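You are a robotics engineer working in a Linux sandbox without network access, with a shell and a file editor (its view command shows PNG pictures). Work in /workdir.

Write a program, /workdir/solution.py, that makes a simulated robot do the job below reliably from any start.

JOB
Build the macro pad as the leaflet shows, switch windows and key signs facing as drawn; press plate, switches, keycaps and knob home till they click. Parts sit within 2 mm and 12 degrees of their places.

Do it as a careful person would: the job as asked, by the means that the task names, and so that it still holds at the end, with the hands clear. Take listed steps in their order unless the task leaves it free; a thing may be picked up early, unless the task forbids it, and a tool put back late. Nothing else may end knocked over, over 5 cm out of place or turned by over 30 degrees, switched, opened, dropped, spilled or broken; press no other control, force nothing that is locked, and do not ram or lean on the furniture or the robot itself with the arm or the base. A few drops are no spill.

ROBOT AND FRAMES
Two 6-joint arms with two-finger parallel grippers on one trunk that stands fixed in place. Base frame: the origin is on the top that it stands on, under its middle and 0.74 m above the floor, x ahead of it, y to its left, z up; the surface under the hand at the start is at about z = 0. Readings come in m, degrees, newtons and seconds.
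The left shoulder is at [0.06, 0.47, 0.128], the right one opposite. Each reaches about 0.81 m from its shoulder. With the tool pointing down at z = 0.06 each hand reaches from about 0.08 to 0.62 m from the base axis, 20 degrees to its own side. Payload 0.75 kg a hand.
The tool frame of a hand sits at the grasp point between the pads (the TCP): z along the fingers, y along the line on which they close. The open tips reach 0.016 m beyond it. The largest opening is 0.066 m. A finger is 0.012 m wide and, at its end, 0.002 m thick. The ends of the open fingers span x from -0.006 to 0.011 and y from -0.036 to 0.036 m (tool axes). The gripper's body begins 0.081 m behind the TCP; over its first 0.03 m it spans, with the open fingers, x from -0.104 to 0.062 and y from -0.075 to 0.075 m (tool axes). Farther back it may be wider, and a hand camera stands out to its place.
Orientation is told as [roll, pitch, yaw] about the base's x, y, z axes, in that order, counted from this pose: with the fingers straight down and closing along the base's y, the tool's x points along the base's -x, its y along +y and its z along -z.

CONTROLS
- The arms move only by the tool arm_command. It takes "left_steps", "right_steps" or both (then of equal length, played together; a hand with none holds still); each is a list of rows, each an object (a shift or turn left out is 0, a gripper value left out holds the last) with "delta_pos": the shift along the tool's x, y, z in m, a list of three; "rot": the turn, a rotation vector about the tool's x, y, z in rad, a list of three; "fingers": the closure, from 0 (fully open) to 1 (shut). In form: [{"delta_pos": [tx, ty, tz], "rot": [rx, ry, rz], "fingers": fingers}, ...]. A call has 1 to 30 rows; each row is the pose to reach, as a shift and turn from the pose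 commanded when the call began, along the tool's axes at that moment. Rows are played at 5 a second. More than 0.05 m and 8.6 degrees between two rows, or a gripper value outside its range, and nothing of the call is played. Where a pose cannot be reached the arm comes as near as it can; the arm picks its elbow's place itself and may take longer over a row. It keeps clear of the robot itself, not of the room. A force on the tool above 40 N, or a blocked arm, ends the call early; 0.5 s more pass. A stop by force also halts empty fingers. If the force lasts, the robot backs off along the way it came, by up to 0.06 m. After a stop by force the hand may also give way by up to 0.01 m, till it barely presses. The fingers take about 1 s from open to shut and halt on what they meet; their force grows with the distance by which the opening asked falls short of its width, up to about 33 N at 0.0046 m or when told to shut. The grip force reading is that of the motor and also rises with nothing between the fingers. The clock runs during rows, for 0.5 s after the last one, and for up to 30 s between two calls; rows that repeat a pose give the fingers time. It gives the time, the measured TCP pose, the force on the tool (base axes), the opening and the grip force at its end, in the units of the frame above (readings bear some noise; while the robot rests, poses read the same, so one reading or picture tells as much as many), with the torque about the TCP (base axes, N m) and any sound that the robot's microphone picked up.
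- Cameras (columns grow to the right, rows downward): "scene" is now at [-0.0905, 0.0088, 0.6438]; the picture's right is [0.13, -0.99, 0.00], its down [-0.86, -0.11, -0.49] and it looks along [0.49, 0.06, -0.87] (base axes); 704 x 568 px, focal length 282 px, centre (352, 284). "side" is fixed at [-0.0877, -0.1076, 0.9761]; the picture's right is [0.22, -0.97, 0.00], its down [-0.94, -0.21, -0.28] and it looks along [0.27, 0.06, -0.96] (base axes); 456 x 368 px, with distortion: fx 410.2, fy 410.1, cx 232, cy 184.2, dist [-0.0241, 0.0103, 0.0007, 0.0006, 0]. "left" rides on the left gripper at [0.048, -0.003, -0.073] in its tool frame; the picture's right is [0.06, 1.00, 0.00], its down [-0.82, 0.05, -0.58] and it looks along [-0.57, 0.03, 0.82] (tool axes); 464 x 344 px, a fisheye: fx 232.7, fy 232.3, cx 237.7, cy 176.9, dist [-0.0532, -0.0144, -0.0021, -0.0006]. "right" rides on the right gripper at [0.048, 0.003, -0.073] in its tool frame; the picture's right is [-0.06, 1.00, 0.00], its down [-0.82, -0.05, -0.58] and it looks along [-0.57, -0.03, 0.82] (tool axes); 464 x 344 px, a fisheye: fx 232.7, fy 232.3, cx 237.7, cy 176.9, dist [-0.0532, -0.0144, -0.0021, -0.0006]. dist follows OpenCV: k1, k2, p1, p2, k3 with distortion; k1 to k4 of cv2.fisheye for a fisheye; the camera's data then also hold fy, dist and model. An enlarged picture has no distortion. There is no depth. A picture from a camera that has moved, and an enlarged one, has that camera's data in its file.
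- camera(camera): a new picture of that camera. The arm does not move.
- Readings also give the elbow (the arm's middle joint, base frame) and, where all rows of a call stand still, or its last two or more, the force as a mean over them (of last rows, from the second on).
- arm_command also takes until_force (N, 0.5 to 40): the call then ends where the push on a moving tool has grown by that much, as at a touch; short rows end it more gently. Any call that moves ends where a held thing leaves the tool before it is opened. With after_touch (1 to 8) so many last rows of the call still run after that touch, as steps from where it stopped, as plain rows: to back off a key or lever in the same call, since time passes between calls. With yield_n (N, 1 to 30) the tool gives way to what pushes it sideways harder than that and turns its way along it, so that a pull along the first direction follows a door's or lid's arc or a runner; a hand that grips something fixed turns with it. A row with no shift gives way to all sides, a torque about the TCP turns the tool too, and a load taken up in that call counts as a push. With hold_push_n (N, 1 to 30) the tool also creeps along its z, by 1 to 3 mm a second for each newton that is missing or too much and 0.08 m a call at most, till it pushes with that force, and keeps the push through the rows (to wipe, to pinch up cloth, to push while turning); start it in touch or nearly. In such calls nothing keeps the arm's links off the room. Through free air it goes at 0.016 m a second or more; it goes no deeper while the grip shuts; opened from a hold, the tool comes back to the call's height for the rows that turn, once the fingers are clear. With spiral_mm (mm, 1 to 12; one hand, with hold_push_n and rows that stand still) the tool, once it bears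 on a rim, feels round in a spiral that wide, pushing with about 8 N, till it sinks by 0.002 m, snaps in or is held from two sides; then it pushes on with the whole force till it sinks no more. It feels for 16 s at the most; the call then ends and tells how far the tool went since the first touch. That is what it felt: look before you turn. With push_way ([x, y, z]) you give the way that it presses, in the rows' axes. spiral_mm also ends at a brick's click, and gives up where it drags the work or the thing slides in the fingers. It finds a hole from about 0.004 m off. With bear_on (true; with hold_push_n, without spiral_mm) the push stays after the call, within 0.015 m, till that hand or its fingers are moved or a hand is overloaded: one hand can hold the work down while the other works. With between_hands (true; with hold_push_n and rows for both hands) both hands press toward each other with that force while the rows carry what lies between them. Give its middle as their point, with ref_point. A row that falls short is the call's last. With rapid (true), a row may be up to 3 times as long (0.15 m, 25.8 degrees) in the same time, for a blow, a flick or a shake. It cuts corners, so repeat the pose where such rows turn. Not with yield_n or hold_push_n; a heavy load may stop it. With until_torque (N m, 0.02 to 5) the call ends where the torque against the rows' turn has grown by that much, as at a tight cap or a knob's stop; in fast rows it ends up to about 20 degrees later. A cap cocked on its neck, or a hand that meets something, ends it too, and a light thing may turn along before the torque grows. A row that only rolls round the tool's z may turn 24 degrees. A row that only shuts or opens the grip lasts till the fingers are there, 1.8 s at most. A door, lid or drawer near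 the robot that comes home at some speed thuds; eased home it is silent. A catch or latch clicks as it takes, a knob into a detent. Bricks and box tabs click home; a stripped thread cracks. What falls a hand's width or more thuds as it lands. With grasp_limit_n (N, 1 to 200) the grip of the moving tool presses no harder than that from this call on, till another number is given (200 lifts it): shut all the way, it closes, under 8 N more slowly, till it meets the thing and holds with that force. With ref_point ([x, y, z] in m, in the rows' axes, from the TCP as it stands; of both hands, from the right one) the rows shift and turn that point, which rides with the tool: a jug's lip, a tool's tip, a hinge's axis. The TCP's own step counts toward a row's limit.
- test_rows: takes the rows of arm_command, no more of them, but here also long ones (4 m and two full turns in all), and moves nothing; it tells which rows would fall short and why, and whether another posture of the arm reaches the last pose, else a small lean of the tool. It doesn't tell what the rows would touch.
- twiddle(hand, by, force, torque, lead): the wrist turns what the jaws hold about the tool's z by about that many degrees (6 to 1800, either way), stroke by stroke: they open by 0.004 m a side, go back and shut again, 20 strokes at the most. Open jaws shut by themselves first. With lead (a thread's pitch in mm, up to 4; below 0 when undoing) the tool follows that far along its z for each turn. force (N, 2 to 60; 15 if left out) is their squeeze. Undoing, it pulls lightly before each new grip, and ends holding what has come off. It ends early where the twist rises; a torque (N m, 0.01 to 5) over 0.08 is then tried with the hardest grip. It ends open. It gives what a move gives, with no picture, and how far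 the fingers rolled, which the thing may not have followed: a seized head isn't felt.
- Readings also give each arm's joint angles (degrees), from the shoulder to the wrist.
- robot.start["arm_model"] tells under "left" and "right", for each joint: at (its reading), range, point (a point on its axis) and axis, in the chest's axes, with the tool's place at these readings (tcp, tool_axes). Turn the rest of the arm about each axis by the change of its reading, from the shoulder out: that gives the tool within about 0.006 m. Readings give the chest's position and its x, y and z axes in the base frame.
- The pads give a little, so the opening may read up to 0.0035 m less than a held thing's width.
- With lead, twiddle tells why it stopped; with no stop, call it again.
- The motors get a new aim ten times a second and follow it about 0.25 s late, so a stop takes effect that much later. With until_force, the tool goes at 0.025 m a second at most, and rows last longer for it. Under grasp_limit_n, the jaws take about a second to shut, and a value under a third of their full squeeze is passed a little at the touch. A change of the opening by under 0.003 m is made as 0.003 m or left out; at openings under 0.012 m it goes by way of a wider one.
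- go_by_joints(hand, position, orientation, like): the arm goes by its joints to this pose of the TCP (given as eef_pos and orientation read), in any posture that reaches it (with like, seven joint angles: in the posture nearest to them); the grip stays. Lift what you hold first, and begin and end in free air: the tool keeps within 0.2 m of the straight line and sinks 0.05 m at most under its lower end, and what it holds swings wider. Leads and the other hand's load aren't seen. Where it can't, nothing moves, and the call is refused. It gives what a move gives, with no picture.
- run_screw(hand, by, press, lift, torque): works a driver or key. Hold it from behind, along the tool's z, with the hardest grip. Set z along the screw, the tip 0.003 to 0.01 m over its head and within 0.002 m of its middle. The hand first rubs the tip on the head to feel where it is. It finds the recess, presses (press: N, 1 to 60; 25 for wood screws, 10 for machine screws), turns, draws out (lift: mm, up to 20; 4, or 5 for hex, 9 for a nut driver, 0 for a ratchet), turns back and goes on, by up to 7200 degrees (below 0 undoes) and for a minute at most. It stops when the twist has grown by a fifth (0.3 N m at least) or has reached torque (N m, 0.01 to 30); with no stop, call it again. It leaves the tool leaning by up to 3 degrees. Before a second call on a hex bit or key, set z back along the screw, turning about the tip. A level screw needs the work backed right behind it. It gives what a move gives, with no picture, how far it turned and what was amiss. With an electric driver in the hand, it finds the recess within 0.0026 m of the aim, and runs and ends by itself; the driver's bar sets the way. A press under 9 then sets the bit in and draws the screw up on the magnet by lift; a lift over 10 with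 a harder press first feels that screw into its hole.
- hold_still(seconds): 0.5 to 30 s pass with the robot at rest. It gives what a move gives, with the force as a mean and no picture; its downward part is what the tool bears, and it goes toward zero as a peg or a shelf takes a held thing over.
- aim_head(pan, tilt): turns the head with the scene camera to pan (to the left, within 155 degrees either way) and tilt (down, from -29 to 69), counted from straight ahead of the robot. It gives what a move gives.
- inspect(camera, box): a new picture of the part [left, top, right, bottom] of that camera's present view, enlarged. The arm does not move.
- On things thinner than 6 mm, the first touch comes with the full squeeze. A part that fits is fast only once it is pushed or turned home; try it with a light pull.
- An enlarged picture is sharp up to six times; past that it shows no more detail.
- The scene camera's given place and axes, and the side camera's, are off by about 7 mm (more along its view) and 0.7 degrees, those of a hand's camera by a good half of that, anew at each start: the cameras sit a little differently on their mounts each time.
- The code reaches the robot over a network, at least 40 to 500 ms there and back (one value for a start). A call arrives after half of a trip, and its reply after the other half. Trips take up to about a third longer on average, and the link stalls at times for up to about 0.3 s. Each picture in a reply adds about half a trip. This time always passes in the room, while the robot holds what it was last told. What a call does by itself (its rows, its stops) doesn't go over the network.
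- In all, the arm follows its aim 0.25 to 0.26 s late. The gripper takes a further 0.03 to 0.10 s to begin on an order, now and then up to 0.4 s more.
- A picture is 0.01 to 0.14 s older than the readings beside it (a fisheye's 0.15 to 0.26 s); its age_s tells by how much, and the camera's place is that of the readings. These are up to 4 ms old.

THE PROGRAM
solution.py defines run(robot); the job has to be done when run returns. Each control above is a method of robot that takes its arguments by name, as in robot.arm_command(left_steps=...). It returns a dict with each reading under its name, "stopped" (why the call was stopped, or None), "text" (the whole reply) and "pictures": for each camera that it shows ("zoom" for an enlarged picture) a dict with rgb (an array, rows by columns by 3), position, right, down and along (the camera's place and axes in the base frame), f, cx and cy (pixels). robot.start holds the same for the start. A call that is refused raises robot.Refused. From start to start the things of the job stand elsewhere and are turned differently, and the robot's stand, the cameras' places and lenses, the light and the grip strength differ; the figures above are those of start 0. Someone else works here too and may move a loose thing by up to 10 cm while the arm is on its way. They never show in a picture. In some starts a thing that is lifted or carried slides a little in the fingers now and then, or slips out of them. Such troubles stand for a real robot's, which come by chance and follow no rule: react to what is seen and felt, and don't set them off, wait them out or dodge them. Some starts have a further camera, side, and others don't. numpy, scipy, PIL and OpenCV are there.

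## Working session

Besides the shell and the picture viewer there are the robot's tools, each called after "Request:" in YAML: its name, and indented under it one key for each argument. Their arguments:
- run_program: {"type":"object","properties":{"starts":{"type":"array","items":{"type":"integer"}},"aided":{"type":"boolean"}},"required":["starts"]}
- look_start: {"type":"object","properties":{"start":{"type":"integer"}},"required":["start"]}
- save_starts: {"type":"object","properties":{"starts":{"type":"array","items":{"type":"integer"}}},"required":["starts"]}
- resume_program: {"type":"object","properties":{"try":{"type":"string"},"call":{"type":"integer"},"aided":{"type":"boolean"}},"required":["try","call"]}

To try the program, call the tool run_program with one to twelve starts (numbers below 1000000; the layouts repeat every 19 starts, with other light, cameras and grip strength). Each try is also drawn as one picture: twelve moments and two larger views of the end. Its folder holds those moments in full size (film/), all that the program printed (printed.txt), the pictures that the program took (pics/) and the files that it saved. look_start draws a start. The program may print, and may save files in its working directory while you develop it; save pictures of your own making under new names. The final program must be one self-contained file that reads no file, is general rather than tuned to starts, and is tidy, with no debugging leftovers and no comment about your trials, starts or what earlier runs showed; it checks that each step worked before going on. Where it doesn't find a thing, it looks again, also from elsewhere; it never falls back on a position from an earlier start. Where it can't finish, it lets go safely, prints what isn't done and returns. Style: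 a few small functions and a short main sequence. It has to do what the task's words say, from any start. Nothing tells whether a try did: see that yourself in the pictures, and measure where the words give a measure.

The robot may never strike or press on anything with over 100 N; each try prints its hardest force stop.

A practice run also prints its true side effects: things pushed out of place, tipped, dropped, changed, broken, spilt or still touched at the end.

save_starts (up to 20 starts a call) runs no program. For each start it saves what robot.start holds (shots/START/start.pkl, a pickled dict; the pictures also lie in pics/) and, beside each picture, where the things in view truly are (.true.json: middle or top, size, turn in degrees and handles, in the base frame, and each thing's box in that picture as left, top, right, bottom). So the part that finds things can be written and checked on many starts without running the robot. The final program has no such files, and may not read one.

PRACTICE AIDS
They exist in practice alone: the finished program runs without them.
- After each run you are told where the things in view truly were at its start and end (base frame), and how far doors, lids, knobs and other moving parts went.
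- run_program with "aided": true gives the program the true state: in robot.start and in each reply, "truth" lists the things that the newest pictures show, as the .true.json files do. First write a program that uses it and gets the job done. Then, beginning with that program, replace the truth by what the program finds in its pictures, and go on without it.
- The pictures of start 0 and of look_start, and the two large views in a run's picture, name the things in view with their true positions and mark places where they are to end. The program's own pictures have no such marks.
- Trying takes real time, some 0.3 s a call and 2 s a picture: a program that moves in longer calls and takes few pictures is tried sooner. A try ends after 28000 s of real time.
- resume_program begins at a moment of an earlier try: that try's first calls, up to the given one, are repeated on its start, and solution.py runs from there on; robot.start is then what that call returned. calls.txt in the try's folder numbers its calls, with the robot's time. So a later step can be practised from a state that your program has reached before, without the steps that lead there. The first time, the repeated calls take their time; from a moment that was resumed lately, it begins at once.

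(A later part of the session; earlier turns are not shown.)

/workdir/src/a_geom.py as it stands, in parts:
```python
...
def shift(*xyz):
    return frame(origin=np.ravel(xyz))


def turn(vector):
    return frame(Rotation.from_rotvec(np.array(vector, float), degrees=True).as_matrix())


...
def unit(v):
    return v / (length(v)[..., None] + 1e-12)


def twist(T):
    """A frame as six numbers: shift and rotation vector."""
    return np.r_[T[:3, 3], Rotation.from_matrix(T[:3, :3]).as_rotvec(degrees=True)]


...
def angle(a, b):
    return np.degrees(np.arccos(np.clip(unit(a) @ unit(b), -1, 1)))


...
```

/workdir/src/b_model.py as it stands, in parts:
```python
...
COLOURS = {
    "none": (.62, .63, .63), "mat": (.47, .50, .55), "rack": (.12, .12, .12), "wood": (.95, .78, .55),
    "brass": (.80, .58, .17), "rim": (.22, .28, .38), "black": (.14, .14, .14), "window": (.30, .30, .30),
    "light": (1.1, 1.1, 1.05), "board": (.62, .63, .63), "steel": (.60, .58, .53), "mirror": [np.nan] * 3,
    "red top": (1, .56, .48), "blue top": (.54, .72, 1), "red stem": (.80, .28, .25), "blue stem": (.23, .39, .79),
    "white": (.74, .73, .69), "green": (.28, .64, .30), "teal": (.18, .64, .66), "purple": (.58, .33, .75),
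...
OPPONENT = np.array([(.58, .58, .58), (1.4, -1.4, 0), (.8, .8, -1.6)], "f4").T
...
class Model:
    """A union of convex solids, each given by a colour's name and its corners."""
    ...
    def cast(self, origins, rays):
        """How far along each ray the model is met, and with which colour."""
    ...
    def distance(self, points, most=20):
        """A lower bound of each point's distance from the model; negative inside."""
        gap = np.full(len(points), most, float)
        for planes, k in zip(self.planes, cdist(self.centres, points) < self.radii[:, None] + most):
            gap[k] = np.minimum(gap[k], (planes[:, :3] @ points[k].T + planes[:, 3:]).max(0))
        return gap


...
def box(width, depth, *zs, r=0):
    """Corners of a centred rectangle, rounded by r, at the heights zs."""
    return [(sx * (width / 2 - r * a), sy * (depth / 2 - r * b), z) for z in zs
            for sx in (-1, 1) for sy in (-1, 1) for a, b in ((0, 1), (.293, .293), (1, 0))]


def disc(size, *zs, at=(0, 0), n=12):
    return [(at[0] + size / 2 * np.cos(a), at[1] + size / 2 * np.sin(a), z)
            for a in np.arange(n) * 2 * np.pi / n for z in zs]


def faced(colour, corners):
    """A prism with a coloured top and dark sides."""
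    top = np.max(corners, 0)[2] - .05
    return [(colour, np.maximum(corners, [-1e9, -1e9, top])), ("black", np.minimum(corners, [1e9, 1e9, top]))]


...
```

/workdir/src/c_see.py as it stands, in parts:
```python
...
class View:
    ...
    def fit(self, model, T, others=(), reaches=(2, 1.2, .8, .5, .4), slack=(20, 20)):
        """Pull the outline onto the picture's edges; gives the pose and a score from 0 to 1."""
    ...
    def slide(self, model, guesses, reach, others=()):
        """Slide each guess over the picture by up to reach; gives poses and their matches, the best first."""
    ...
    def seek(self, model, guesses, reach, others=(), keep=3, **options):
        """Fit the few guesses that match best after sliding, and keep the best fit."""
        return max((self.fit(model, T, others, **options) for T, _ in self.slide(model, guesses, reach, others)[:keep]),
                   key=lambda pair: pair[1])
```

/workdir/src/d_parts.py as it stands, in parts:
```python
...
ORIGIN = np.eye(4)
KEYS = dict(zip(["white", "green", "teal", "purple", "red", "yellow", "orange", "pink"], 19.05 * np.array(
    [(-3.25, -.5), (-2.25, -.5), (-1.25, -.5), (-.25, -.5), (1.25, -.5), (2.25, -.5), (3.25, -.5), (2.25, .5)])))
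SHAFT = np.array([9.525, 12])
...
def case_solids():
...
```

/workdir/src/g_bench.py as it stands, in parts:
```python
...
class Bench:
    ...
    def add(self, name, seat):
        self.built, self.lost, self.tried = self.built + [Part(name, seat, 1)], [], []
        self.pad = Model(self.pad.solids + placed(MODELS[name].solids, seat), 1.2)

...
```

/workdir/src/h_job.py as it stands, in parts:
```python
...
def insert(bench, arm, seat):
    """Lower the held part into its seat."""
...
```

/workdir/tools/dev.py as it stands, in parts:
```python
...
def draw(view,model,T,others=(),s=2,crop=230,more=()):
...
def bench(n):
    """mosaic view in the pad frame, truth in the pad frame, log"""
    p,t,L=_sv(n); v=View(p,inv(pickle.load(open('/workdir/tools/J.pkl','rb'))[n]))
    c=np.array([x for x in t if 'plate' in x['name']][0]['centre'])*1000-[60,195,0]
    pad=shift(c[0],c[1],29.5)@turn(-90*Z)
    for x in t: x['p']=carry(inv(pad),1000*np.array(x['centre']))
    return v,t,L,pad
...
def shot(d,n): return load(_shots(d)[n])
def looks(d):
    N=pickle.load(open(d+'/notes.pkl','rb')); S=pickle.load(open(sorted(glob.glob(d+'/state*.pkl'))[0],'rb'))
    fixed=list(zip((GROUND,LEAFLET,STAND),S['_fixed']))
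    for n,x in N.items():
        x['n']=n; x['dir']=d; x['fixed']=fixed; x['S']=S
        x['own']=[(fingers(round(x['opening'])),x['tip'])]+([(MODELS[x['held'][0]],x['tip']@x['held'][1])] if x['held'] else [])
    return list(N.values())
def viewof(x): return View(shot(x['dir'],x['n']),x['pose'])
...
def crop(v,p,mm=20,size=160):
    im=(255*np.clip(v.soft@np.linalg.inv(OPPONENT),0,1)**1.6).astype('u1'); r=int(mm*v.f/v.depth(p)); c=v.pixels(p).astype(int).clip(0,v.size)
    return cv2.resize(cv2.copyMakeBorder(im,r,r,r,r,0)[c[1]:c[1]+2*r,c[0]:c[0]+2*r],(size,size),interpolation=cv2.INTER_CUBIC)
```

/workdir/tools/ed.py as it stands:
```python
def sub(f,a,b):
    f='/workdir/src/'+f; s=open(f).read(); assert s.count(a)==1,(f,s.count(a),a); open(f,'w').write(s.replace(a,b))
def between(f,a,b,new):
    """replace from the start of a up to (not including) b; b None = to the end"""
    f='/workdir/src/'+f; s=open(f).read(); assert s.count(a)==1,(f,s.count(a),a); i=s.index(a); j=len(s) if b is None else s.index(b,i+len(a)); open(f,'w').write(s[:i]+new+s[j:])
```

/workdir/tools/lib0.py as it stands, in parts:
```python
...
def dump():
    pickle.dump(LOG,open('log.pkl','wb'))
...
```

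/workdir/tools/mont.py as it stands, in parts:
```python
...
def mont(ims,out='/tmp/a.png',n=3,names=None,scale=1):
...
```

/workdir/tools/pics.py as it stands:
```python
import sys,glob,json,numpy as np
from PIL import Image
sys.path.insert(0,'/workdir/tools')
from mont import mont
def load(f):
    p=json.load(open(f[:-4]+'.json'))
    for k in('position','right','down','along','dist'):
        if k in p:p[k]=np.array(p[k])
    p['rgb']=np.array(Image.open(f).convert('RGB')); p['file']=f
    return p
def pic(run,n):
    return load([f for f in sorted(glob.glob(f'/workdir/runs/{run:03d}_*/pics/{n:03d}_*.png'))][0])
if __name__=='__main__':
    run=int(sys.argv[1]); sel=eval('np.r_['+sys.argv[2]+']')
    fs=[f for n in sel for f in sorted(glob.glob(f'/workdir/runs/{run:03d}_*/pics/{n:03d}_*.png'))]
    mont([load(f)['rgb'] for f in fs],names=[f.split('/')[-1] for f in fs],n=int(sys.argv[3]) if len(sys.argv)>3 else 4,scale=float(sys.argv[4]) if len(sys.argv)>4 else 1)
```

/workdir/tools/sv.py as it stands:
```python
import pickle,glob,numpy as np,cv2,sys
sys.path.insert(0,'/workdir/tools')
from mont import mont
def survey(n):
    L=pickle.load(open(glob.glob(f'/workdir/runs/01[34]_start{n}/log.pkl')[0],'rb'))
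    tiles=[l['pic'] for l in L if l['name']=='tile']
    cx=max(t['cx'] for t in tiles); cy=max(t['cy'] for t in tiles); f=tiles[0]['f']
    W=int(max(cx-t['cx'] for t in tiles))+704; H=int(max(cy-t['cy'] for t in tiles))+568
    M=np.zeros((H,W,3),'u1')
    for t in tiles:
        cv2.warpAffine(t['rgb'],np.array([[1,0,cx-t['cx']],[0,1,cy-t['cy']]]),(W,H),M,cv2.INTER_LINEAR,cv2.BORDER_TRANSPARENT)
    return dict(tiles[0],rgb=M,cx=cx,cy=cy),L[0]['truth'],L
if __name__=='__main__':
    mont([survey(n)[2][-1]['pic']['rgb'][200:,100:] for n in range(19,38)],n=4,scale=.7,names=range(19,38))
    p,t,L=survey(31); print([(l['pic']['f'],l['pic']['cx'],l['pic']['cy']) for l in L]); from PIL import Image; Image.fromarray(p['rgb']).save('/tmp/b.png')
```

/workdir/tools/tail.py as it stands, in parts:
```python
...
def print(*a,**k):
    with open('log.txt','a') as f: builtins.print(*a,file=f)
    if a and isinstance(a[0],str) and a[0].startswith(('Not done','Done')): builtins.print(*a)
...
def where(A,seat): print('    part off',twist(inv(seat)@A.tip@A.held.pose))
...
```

View /tmp/a.png

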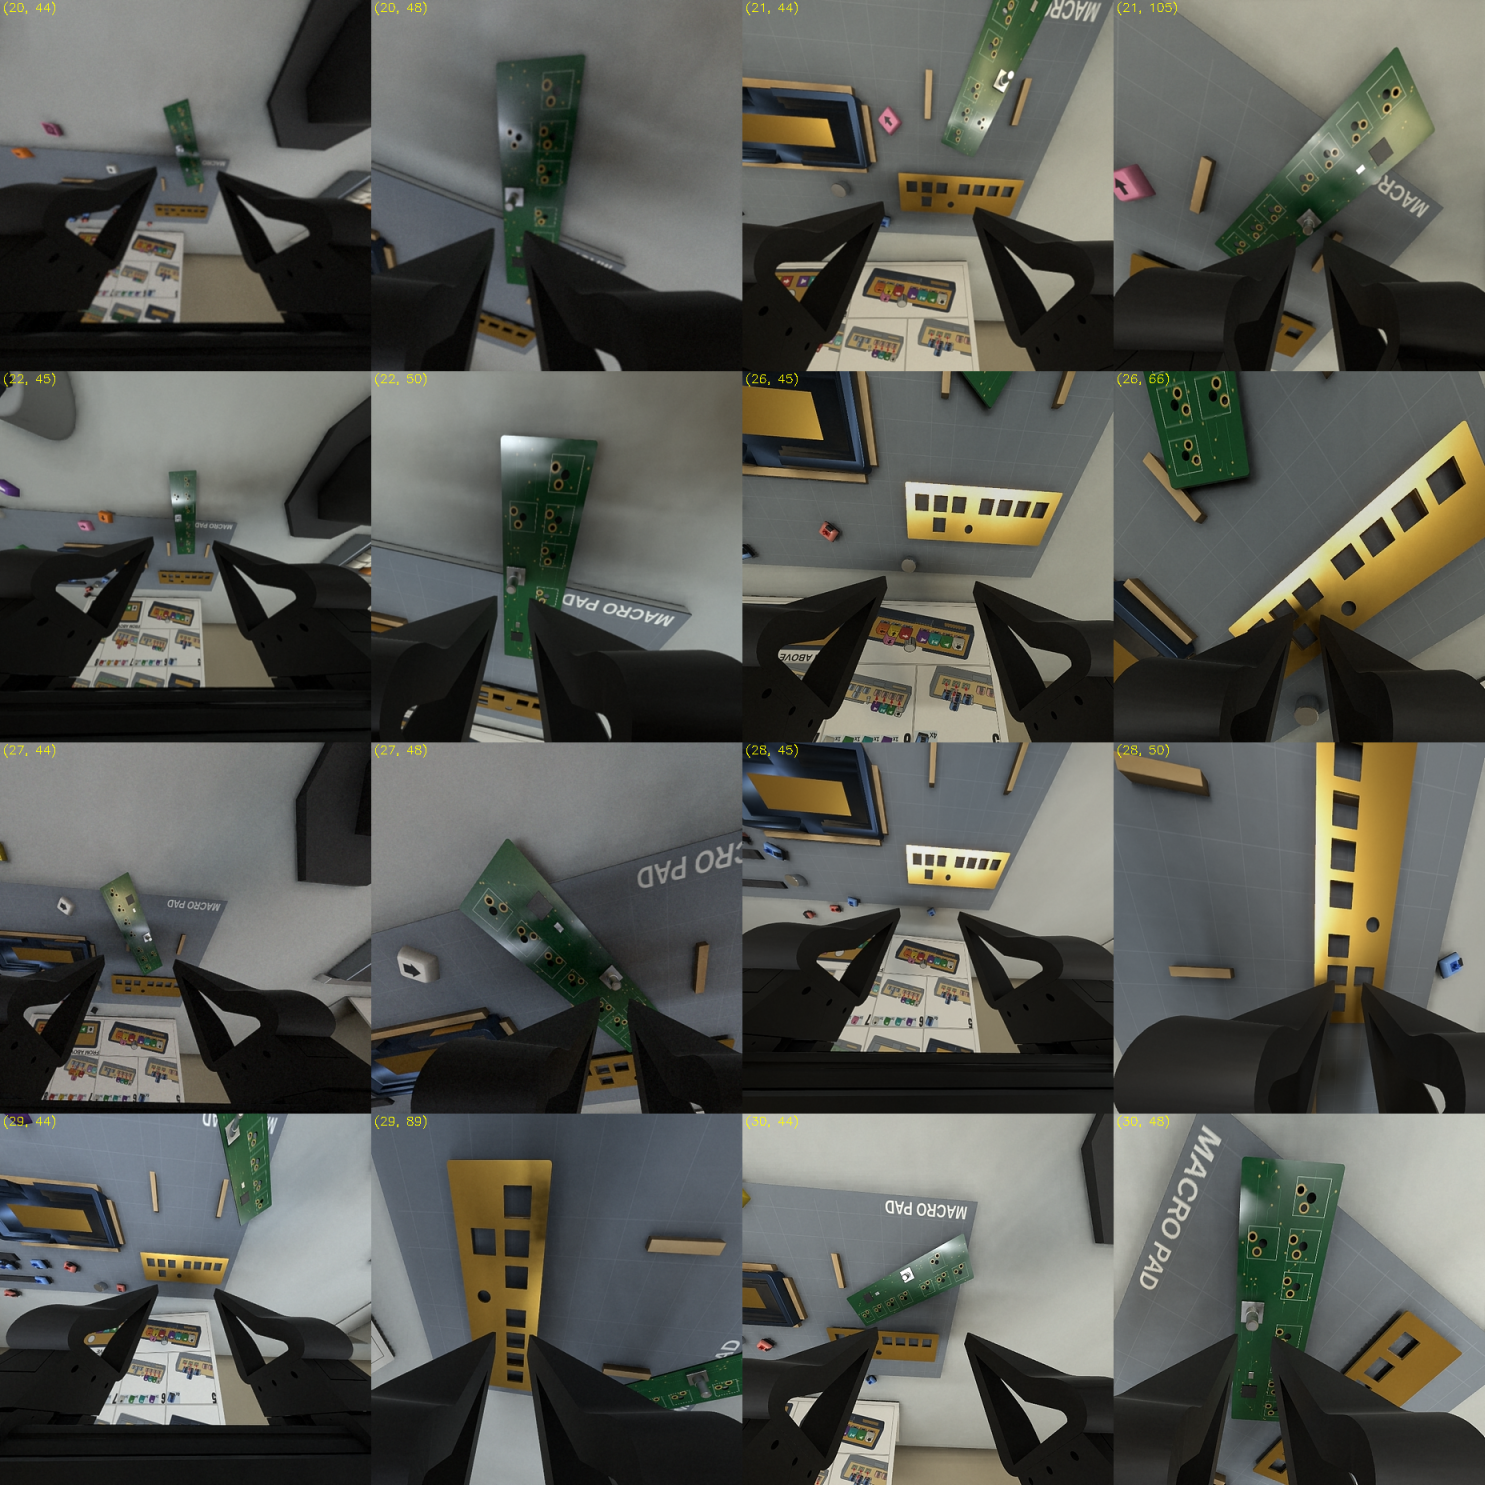

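```bash
cd /workdir && grep -o '"board": ([^)]*)' old/src*/b_model.py; grep -n "FLAT" old/src*/*.py | head -20; ls /tmp/*.py /tmp/*.pkl; cat > /tmp/b2.py <<'E'
exec(open('tools/dev.py').read())
F={**pickle.load(open('/tmp/flat19.pkl','rb')),**pickle.load(open('/tmp/flat29.pkl','rb'))}
ims=[]
for n in range(19,38):
    v,t,L,pad=bench(n); b=[x for x in t if 'board' in x['name'] or 'PCB' in x['name']][0]
    print(n,b['name'],b['p'],b['tilt'],b['yaw'],[(a,twist(T)[:3].round(),round(angle(T[:3,2],Z)),round(s,2)) for a,T,s in F[n][1]])
    ims.append(crop(v,b['p'],100,296))
mont(ims,n=5,names=range(19,38))
E
python3 /tmp/b2.py
```

```text
old/src1/b_model.py:"board": (.12, .42, .22)
old/src2/b_model.py:"board": (.62, .63, .63)
old/src3/b_model.py:"board": (.62, .63, .63)
old/src4/b_model.py:"board": (.62, .63, .63)
old/src2/d_parts.py:92:FLAT = {"plate": ((1, 0, -1), 35, cv2.subtract), "board": ((1, 0, 0), 11, cv2.absdiff)}
old/src2/d_parts.py:93:SMALL = [name for name in MODELS if name not in FLAT]
old/src2/e_find.py:108:        weights, size, contrast = FLAT[name]
old/src2/g_bench.py:90:        for name in list(FLAT)[:max(0, 2 - len(self.built))]:
old/src2/g_bench.py:144:        if part.name in FLAT:
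old/src2/g_bench.py:165:        arm.held.pose = inv(arm.tip) @ self.refit(arm, held, 110 if held.name in FLAT else 36, arm.own()[:1]).pose
old/src3/d_parts.py:92:FLAT = {"plate": ((1, 0, -1), 35, cv2.subtract), "board": ((1, 0, 0), 11, cv2.absdiff)}
old/src3/d_parts.py:93:SMALL = [name for name in MODELS if name not in FLAT]
old/src3/e_find.py:108:        weights, size, contrast = FLAT[name]
old/src3/g_bench.py:90:        for name in list(FLAT)[:max(0, 2 - len(self.built))]:
old/src3/g_bench.py:160:            if part.name in FLAT:
old/src3/g_bench.py:188:        arm.held.pose = inv(arm.tip) @ self.refit(arm, held, 130 if held.name in FLAT else 36, arm.own()[:1]).pose
old/src4/d_parts.py:90:FLAT = {"plate": ((1, 0, -1), 35, cv2.subtract), "board": ((1, 0, 0), 11, cv2.absdiff)}
old/src4/d_parts.py:91:SMALL = [name for name in MODELS if name not in FLAT]
old/src4/e_find.py:145:        weights, size, contrast = FLAT[name]
old/src4/g_bench.py:116:        for name in (name for name in self.wanted if name in FLAT):
old/src4/g_bench.py:137:        sight = self.look_over(point, *((80, 240) if name in FLAT else (45, 120)))
old/src4/g_bench.py:141:        plan = Plan(view, *np.add.outer(point[:2], (-100, 100) if name in FLAT else (-60, 60)), point[2])
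old/src4/g_bench.py:143:        if name in FLAT:
old/src4/g_bench.py:161:        view = arm.look(part.middle, 140 if part.name in FLAT else 55)
/tmp/B.pkl
/tmp/J.pkl
/tmp/Ts.pkl
/tmp/arm.pkl
/tmp/b1.py
/tmp/c.py
/tmp/c2.py
/tmp/cal.py
/tmp/cal0.py
/tmp/d.py
/tmp/e.py
/tmp/flat19.pkl
/tmp/flat29.pkl
/tmp/h.py
/tmp/h1.pkl
/tmp/h2.pkl
/tmp/h2.py
/tmp/jig.pkl
/tmp/k.py
/tmp/k2.py
/tmp/knobs.pkl
/tmp/l.py
/tmp/m.py
/tmp/p.py
/tmp/s.py
/tmp/s3.py
/tmp/small19.pkl
/tmp/small29.pkl
/tmp/t.py
/tmp/t0.py
/tmp/t2.py
/tmp/v.py
19 green circuit board [-258.   -84.    -6.5] 8 112.0 [('board', array([-258.,  -82.,  -16.]), 9, np.float64(0.85)), ('plate', array([-194.,   59.,   -8.]), 1, np.float64(0.78))]
20 green circuit board [-201.  -112.    -9.5] 7 -161.0 [('board', array([-202., -109.,  -21.]), 8, np.float64(0.84)), ('plate', array([-194.,   58.,   -8.]), 2, np.float64(0.77))]
21 green circuit board [-209.   -62.    -8.5] 0 -19.0 [('board', array([-209.,  -62.,  -18.]), 1, np.float64(0.8)), ('plate', array([-194.,   58.,   -7.]), 2, np.float64(0.74))]
22 green circuit board [-184.   -95.    -8.5] 0 -174.0 [('board', array([-184.,  -95.,  -17.]), 1, np.float64(0.77)), ('plate', array([-195.,   59.,   -9.]), 2, np.float64(0.77))]
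23 green circuit board [-146.  -106.    -8.5] 8 13.0 [('board', array([-147., -103.,  -21.]), 9, np.float64(0.86)), ('plate', array([-194.,   58.,   -8.]), 2, np.float64(0.76))]
24 green circuit board [-210.  -131.   -13.5] 9 -76.0 [('board', array([-210., -129.,  -22.]), 10, np.float64(0.86)), ('plate', array([-195.,   59.,   -8.]), 2, np.float64(0.73))]
25 green circuit board [-232.   -33.    -1.5] 7 22.0 [('board', array([-235.,  -30.,  -15.]), 7, np.float64(0.78)), ('plate', array([-194.,   58.,   -7.]), 2, np.float64(0.73))]
26 green circuit board [-208.   -85.    -6.5] 6 -33.0 [('board', array([-208.,  -83.,  -17.]), 7, np.float64(0.84)), ('plate', array([-194.,   58.,   -8.]), 2, np.float64(0.76))]
27 green circuit board [-167.   -47.    -3.5] 14 29.0 [('board', array([-165.,  -45.,  -14.]), 15, np.float64(0.75)), ('plate', array([-194.,   59.,   -9.]), 2, np.float64(0.8))]
28 green circuit board [ 53.  -85.   -8.5] 0 -94.0 [('board', array([ 53., -84., -20.]), 4, np.float64(0.74)), ('plate', array([-194.,   58.,   -8.]), 1, np.float64(0.78))]
29 green circuit board [-252.   -83.    -8.5] 0 -144.0 [('board', array([-252.,  -83.,  -18.]), 1, np.float64(0.8)), ('plate', array([-195.,   59.,   -9.]), 2, np.float64(0.77))]
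30 green circuit board [-224.   -22.    -2.5] 5 119.0 [('board', array([-225.,  -21.,  -12.]), 5, np.float64(0.78)), ('plate', array([-195.,   59.,   -9.]), 2, np.float64(0.75))]
31 green circuit board [-242.   -88.    -8.5] 0 116.0 [('board', array([-242.,  -88.,  -17.]), 2, np.float64(0.72)), ('plate', array([-195.,   60.,  -10.]), 2, np.float64(0.79))]
32 green circuit board [-268.   -83.    -6.5] 8 158.0 [('board', array([-268.,  -80.,  -17.]), 9, np.float64(0.85)), ('plate', array([-195.,   59.,   -9.]), 2, np.float64(0.78))]
33 green circuit board [-119.  -102.    -8.5] 13 108.0 [('board', array([-119., -100.,  -18.]), 14, np.float64(0.9)), ('plate', array([-194.,   59.,   -8.]), 2, np.float64(0.76))]
34 green circuit board [-229.   -25.    -2.5] 5 51.0 [('board', array([-230.,  -24.,  -12.]), 5, np.float64(0.67)), ('plate', array([-195.,   59.,   -8.]), 2, np.float64(0.74))]
35 green circuit board [-217.   -85.    -6.5] 8 35.0 [('board', array([-218.,  -81.,  -19.]), 9, np.float64(0.88)), ('plate', array([-194.,   59.,   -8.]), 2, np.float64(0.79))]
36 green circuit board [-173.  -101.    -8.5] 8 177.0 [('board', array([-173.,  -99.,  -19.]), 9, np.float64(0.85)), ('plate', array([-194.,   59.,   -7.]), 2, np.float64(0.75))]
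37 green circuit board [-179.   -64.    -4.5] 7 -14.0 [('board', array([-178.,  -63.,  -16.]), 8, np.float64(0.73)), ('plate', array([-194.,   59.,   -8.]), 2, np.float64(0.74))]
```

View /tmp/a.png

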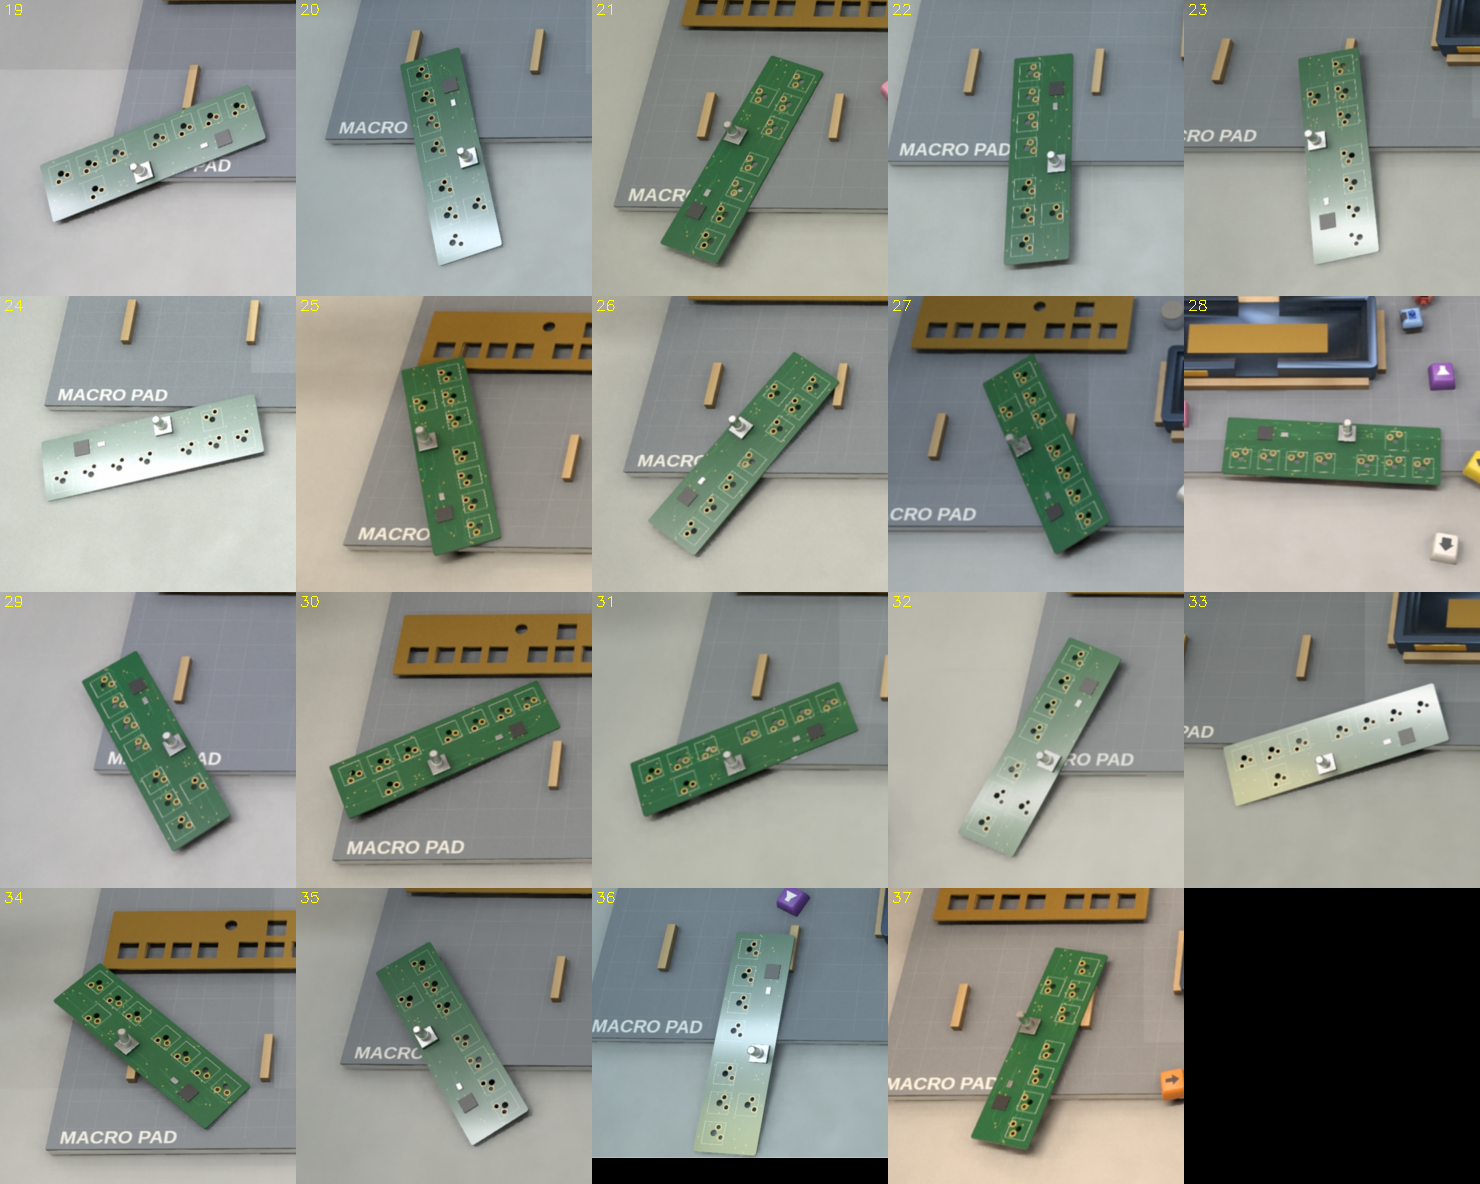

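```bash
cd /workdir && cat > /tmp/b3.py <<'E'
exec(open('tools/dev.py').read())
ims=[];names=[]
for s,k in ((30,48),(22,50),(21,105),(27,48),(27,57),(27,86)):
    d=f'/workdir/runs/030_start{s}'
    ims.append(shot(d,k)['rgb']); names.append((s,k,ims[-1].shape))
mont(ims,n=3,names=names,scale=1.1)
E
python3 /tmp/b3.py; grep -h "board\|again\|held" runs/030_start27/log.txt | cut -c1-150| head -24; for r in runs/02[0-9]*; do echo $r $(ls $r/notes.pkl 2>/dev/null) $(grep -c "board" $r/log.txt 2>/dev/null); done
```

```text
survey board 0.74 [-167.  -47.]; plate 0.72 [-194.   58.]; red cap 0.88 [ 254. -203.]; green cap 0.84 [  64. -183.]; orange cap 0.83 [248. -92.]; teal
=== step 0 board attempt 0 call 41
    44 left scan [-167.  -47.   -3.] board 0.80 [-166.  -51.   -0.] t8;
    48 again [-1.73  0.66 -1.63  1.06  2.67 -1.15] 0.46 t5
    57 held [-5.59  5.3  -5.52  0.11 -0.35 -0.14] 0.28 w 4.7
board: it is not seen in the fingers
=== step 0 board attempt 1 call 57
    74 left scan [ -60. -200.  -19.] board 0.64 [ -56. -202.  -13.] t13;
    79 again [-0.17 -1.33 -2.67 -3.23 -0.68  0.09] 0.44 t12
    86 held [ 9.45  8.31  7.88  0.35  0.28 -0.62] 0.32 w 4.7
board: it is not seen in the fingers
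=== step 0 board attempt 2 call 86
    105 left scan [ -60. -200.  -19.] board 0.63 [ -60. -198.  -16.] t10;
    110 again [-0.16  0.62 -2.18 -0.15  3.63 -0.99] 0.53 t6
    121 held [ 0.05  0.61 -0.13 -0.06  0.03 -1.88] 0.59 w 4.3
    127 held [-0.4   0.35  1.07 -0.17  1.7  -0.54] 0.64 w 4.3
    153 held [ 0.06  0.55 -0.56  0.09  0.82 -2.41] 0.70 w 4.3
    180 again [ 0.5   0.61  1.07 -0.27 -0.16  0.04] 0.65 t2
    187 held [ 0.11  0.21 -0.89 -1.23 -0.83  0.05] 0.74 w 49.0
    192 held [-0.53 -0.18 -0.26  1.23 -0.45 -0.05] 0.63 w 49.0
    261 again [-1.21 -0.38  2.18 -2.44 -0.44 -0.16] 0.84 t1
    268 again [-0.47 -0.57  2.83 -0.71 -0.34 -0.06] 0.81 t1
    292 again [-1.73  0.93 -0.24  1.83  1.73  0.22] 0.65 t31
    299 held [ 0.33 -0.51 -0.36  0.84  2.22 -0.35] 0.79 w 14.0
runs/020_start1 runs/020_start1/notes.pkl 8
runs/021_start1 runs/021_start1/notes.pkl 0
runs/022_start1 runs/022_start1/notes.pkl 0
runs/023_start1 runs/023_start1/notes.pkl 0
runs/024_start40 runs/024_start40/notes.pkl 0
runs/024_start42 runs/024_start42/notes.pkl 0
runs/024_start43 runs/024_start43/notes.pkl 0
runs/024_start44 runs/024_start44/notes.pkl 0
runs/024_start47 runs/024_start47/notes.pkl 0
runs/024_start50 runs/024_start50/notes.pkl 0
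runs/025_start1 runs/025_start1/notes.pkl 3
runs/026_start1 runs/026_start1/notes.pkl 0
runs/027_start1 runs/027_start1/notes.pkl 0
runs/028_start1 0
runs/029_start1 0
```

View /tmp/a.png

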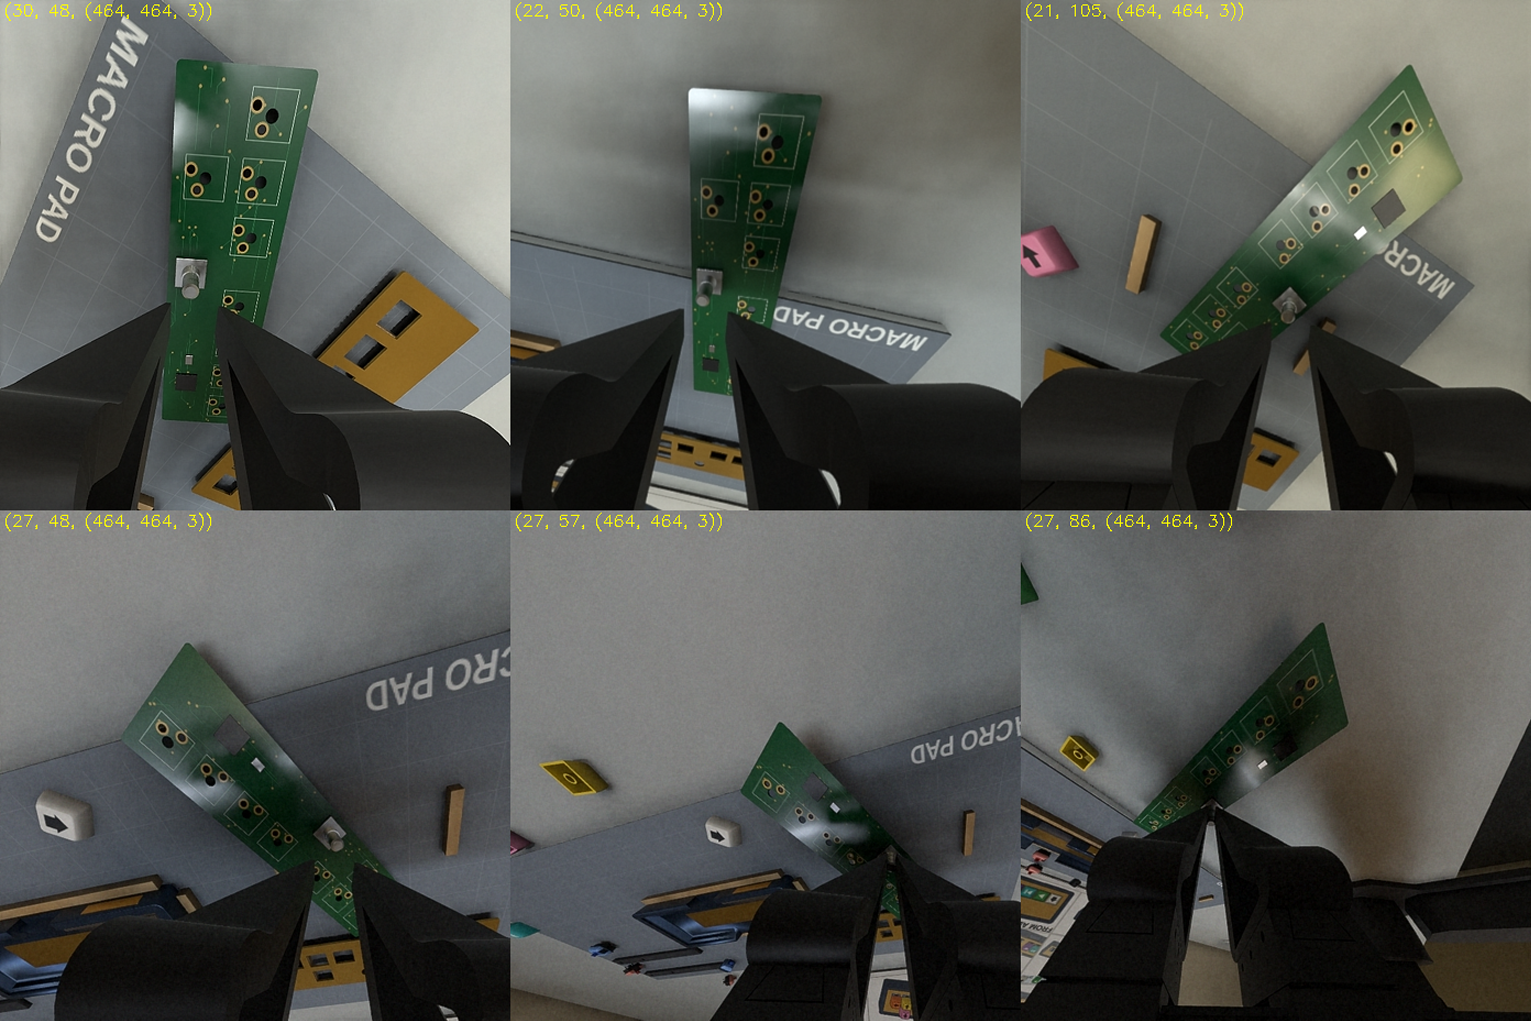

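```bash
cd /workdir && python3 - <<'E'
import sys; sys.path.insert(0,'tools')
from ed import *
between('b_model.py','    def cast(self, origins, rays):','    def distance(','''    def cast(self, origins, rays):
        """How far along each ray the model is met, and with which colour."""
        depth, label = np.full(len(rays), np.inf, "f4"), np.zeros(len(rays), int)
        origins, ways = np.broadcast_to(origins, rays.shape).T.astype("f4"), unit(rays).T.astype("f4")
        moments, rays = np.cross(origins, ways, axis=0), rays.T.astype("f4")
        for planes, colour, centre, radius in zip(self.planes, self.labels, self.centres, self.radii):
            k = np.flatnonzero(((np.cross(np.eye(3), centre).astype("f4") @ ways - moments) ** 2).sum(0) < radius ** 2)
            slope = planes[:, :3] @ rays[:, k] + 1e-12
            t = -(planes[:, :3] @ origins[:, k] + planes[:, 3:]) / slope
            enter, leave = np.where(slope < 0, t, 0).max(0), np.where(slope > 0, t, 1e9).min(0)
            hit = (enter < leave) & (enter < depth[k])
            depth[k[hit]], label[k[hit]] = enter[hit], colour
        return depth, label

''') if 0 else None
E
cat > /tmp/b4.py <<'E'
exec(open('tools/dev.py').read())
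import re
out=[]
for d in sorted(glob.glob('/workdir/runs/030_start*'))+['/workdir/runs/025_start1','/workdir/runs/020_start1']:
    try: X_=looks(d)
    except Exception as e: continue
    N={x['n']:x for x in X_}; L=open(d+'/log.txt').read().split('\n'); step=0
    for l in L:
        w=l.split()
        if l.startswith('=== step'): step=int(w[2])
        if step==0 and len(w)>2 and w[0].isdigit() and w[1] in('again','held') and int(w[0]) in N:
            x=N[int(w[0])]; p=shot(d,x['n']); rgb=p['rgb'].astype(int)
            g=((rgb[...,1]-rgb[...,0]>15)&(rgb[...,1]-rgb[...,2]>10)).mean()
            if g>.008: out.append((d,x['n'],w[1])); print(d[-11:],w[0],w[1],'%.3f'%g,'f %.0f'%p['f'],l[-22:])
pickle.dump(out,open('/tmp/bviews.pkl','wb'))
E
python3 /tmp/b4.py
```

```text
030_start20 48 again 0.042 f 255   0.4   1.47] 0.42 t15
030_start20 240 again 0.019 f 227  -0.6  -0.58] 0.33 t11
030_start20 259 again 0.012 f 231 4 -0.22 -0.05] 0.34 t4
030_start21 105 again 0.061 f 254    0.61  0.09] 0.84 t1
030_start21 112 held 0.051 f 184 0.1  -0.09] 0.78 w 5.9
030_start21 117 held 0.056 f 184 0.22  0.11] 0.67 w 5.9
030_start22 50 again 0.066 f 263   1.3   0.31] 0.50 t17
030_start22 57 held 0.037 f 199 0.78  0.9 ] 0.53 w 5.9
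030_start22 82 again 0.037 f 163 7 -1.11  0.78] 0.42 t9
030_start22 104 again 0.086 f 227   -1.23 -0.39] 0.36 t8
030_start22 111 held 0.046 f 135 .2    0.28] 0.30 w 5.6
030_start22 196 again 0.020 f 162 1 -1.37  0.09] 0.32 t5
030_start22 277 again 0.035 f 231   1.1   0.73] 0.37 t10
030_start22 308 again 0.015 f 168 3 -1.26 -0.38] 0.30 t4
030_start22 332 again 0.021 f 163   1.18 -1.87] 0.42 t11
030_start26 66 again 0.064 f 255   0.3  -1.35] 0.27 t14
030_start26 120 again 0.055 f 250 3  0.33 -0.08] 0.84 t6
030_start26 127 held 0.022 f 140 0.35 -0.34] 0.77 w 4.6
030_start26 132 held 0.047 f 139 1.56  0.15] 0.77 w 4.6
030_start27 48 again 0.047 f 259 6  2.67 -1.15] 0.46 t5
030_start27 57 held 0.017 f 160 0.35 -0.14] 0.28 w 4.7
030_start27 79 again 0.031 f 258  -0.68  0.09] 0.44 t12
030_start27 86 held 0.017 f 137 0.28 -0.62] 0.32 w 4.7
030_start27 110 again 0.051 f 254 5  3.63 -0.99] 0.53 t6
030_start27 121 held 0.020 f 149 0.03 -1.88] 0.59 w 4.3
030_start27 127 held 0.035 f 149 1.7  -0.54] 0.64 w 4.3
030_start27 153 held 0.028 f 147 0.82 -2.41] 0.70 w 4.3
030_start28 89 again 0.050 f 234 2 -0.31  0.47] 0.30 t3
030_start28 92 again 0.057 f 232 2 -1.79 -1.01] 0.43 t1
030_start28 95 again 0.057 f 226 4  1.15 -2.27] 0.42 t1
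030_start28 98 again 0.067 f 244   -0.99  0.74] 0.45 t2
030_start28 109 held 0.040 f 152 0.41 -0.5 ] 0.45 w 4.5
030_start28 114 held 0.029 f 154 0.05 -1.73] 0.53 w 4.5
030_start28 135 held 0.036 f 152 2.04 -0.25] 0.73 w 4.5
030_start29 89 again 0.022 f 300  -0.19  1.22] 0.28 t14
030_start29 212 again 0.012 f 237 7 -0.24 -0.81] 0.22 t5
030_start29 245 again 0.037 f 249  0.26   0.12] 0.35 t16
030_start29 248 again 0.049 f 249   1.38 -0.14] 0.35 t14
030_start29 310 again 0.052 f 244 1 -1.12  0.47] 0.32 t5
030_start30 48 again 0.120 f 325 4  0.66 -0.16] 0.86 t5
030_start30 55 held 0.099 f 261 0.32 -0.72] 0.79 w 4.5
030_start30 60 held 0.048 f 257 0.09  0.07] 0.75 w 4.5
/025_start1 48 again 0.085 f 292 5.44 -0.17  0.06] 0.75
/025_start1 59 held 0.067 f 239  3.24 0.08] 0.70 w 4.6
/025_start1 64 held 0.046 f 242 0.26  0.14] 0.70 w 4.6
```

```bash
cd /workdir && cat > /tmp/bm.py <<'E'
def setcol(**kw):
    global TINT
    for k,v in kw.items(): COLOURS[k]=v
    TINT = np.sqrt(np.array(list(COLOURS.values()), "f4")) @ OPPONENT
def board2(top='board',ring=4.3,hole=2.5,step=1,centre=4,enc='mirror'):
    S=[]
    for key in KEYS.values():
        if centre: S.append(("black",disc(centre,-1,.03,at=key,n=8)))
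        for at in ((-3.81, 2.54),(2.54, 5.08)):
            S.append(("black",disc(hole,-1,.04,at=key+at,n=8)))
            if ring: S.append(("copper",disc(ring,-1,.02,at=key+at,n=8)))
    return Model(S+faced(top, box(148, 42, -1.6, 0, r=1.3)) + faced(enc, np.add(box(12, 12, 0, 3), [*SHAFT, 0])) + [
        ("steel", disc(6, 0, 19.4, at=SHAFT)), ("black", np.add(box(10.3, 10.3, 0, 1), [-47, 10, 0]))],step)
setcol(copper=(.8,.6,.3),pcb=(.12,.42,.22),pale=(.3,.52,.38))
E
cat > /tmp/b5.py <<'E'
exec(open('tools/dev.py').read()); exec(open('/tmp/bm.py').read())
V=pickle.load(open('/tmp/bviews.pkl','rb')); M=board2('pcb',enc='light'); part=int(sys.argv[1]); out={}
M2=Model(faced('pcb', box(148, 42, -1.6, 0, r=1.3))+faced('light', np.add(box(12, 12, 0, 3), [*SHAFT, 0])),1.5)
for d,n,lab in V[part::2]:
    x=[x for x in looks(d) if x['n']==n][0]; v=viewof(x); own=x['own'][:1]
    if lab=='held': G=[x['own'][1][1]@shift(*SHAFT,10)@turn((a,b,c))@shift(*-SHAFT,-10) for a in (-8,0,8) for b in (-8,0,8) for c in range(-8,9,4)]; r=8
    else:
        p=(x['tip']@shift(0,0,30))[:3,3]; p[2]=-6
        G=[shift(p)@turn(Z*c)@turn((0,b,0))@shift(*-SHAFT,-10) for c in range(0,360,5) for b in (-8,0,8)]
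        G=[T for T,_ in v.slide(M2,G,35,own)[:5]]; G=[T@turn((a,b,c)) for T in G for a in (-8,0,8) for b in (-4,4) for c in (-2,2)]; r=8
    T,s=v.seek(M,G,r,own,8,reaches=(4,3,2,1.5,1,.7,.5),slack=(15,10))
    T,s=v.fit(M,T,own)
    out[d,n]=(T,s,lab); print(d[-7:],n,lab,'%.2f'%s,'t%.0f'%angle(T[:3,2],Z),T[:3,3].round(),flush=True)
pickle.dump(out,open(f'/tmp/bt{part}.pkl','wb'))
E
export OMP_NUM_THREADS=1; python3 /tmp/b5.py 0 > /tmp/o0 & python3 /tmp/b5.py 1 > /tmp/o1; wait; cat /tmp/o0 /tmp/o1 | sort -k1,1 -k2,2n
```

```text
_start1 48 again 0.82 t7 [-202. -110.  -19.]
_start1 59 held 0.84 t7 [-202. -111.    6.]
_start1 64 held 0.48 t5 [-6.  8. 13.]
start20 48 again 0.82 t7 [-205. -116.  -20.]
start20 240 again 0.40 t12 [-144.   66.   -7.]
start20 259 again 0.41 t18 [-193.   11.  -11.]
start21 105 again 0.78 t0 [-209.  -62.  -16.]
start21 112 held 0.77 t1 [-210.  -63.   10.]
start21 117 held 0.56 t10 [-1. -4. 10.]
start22 50 again 0.89 t1 [-185.  -94.  -20.]
start22 57 held 0.81 t11 [-186.  -95.    6.]
start22 82 again 0.64 t8 [-184. -105.  -18.]
start22 104 again 0.86 t8 [-184. -105.  -21.]
start22 111 held 0.84 t4 [-183. -107.    6.]
start22 196 again 0.32 t22 [-126.   43.   -5.]
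start22 277 again 0.75 t0 [-260. -201.  -29.]
start22 308 again 0.83 t1 [-259. -199.  -31.]
start22 332 again 0.54 t6 [-259. -203.  -22.]
start26 66 again 0.41 t19 [-175.   65.  -33.]
start26 120 again 0.78 t6 [-208.  -84.  -14.]
start26 127 held 0.79 t4 [-208.  -83.   13.]
start26 132 held 0.56 t11 [-0. -4. 10.]
start27 48 again 0.75 t13 [-165.  -50.  -12.]
start27 57 held 0.77 t9 [-166.  -50.   11.]
start27 79 again 0.54 t2 [ -57. -218.  -26.]
start27 86 held 0.89 t2 [ -58. -198.   -1.]
start27 110 again 0.84 t1 [ -60. -196.  -26.]
start27 121 held 0.87 t2 [ -61. -196.   -3.]
start27 127 held 0.56 t7 [-1. -0. 17.]
start27 153 held 0.53 t4 [-1.  6. 11.]
start28 89 again 0.79 t1 [ 53. -84. -18.]
start28 92 again 0.79 t1 [ 53. -85. -17.]
start28 95 again 0.79 t1 [ 54. -84. -17.]
start28 98 again 0.78 t0 [ 54. -84. -17.]
start28 109 held 0.81 t0 [ 54. -84.   6.]
start28 114 held 0.51 t6 [ 1. -1. 13.]
start28 135 held 0.64 t5 [ -1.  11. -10.]
start29 89 again 0.49 t1 [-192.   61.    3.]
start29 212 again 0.40 t30 [-137.   91.   15.]
start29 245 again 0.49 t6 [-138.  105.  -14.]
start29 248 again 0.41 t9 [-180.   13.   -9.]
start29 310 again 0.50 t19 [-150.   65.  -10.]
start30 48 again 0.90 t5 [-225.  -28.  -11.]
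start30 55 held 0.87 t5 [-225.  -27.   14.]
start30 60 held 0.57 t8 [-1. -0. 13.]
```

```bash
cd /workdir && cat > /tmp/b6.py <<'E'
exec(open('tools/dev.py').read()); exec(open('/tmp/bm.py').read())
BT={**pickle.load(open('/tmp/bt0.pkl','rb')),**pickle.load(open('/tmp/bt1.pkl','rb'))}
CASE=Model(case_solids(),1.2); M=board2('pcb',enc='light'); ims=[];names=[]; OUT={}
for (d,n),(T,s,lab) in sorted(BT.items()):
    if lab=='again' and s<.7: continue
    x=[x for x in looks(d) if x['n']==n][0]; v=viewof(x); own=x['own'][:1]
    if lab=='held' and s<.7:
        T0=x['own'][1][1]; G=[T0@shift(*SHAFT,10)@turn((a,b,c))@shift(*-SHAFT,-10) for a in (-8,0,8) for b in (-8,0,8) for c in range(-8,9,4)]
        T,s=v.seek(M,G,8,own+[(CASE,ORIGIN)],8,reaches=(4,3,2,1.5,1,.7,.5),slack=(15,10))
        ims.append(draw(v,M,T,own+[(CASE,ORIGIN)],s=1,crop=0)); names.append((d[-2:],n,'%.2f'%s))
    OUT[d,n]=(T,s,lab)
pickle.dump(OUT,open('/tmp/bt.pkl','wb')); mont(ims,n=3,names=names)
E
python3 /tmp/b6.py
```

```text
(no output)
```

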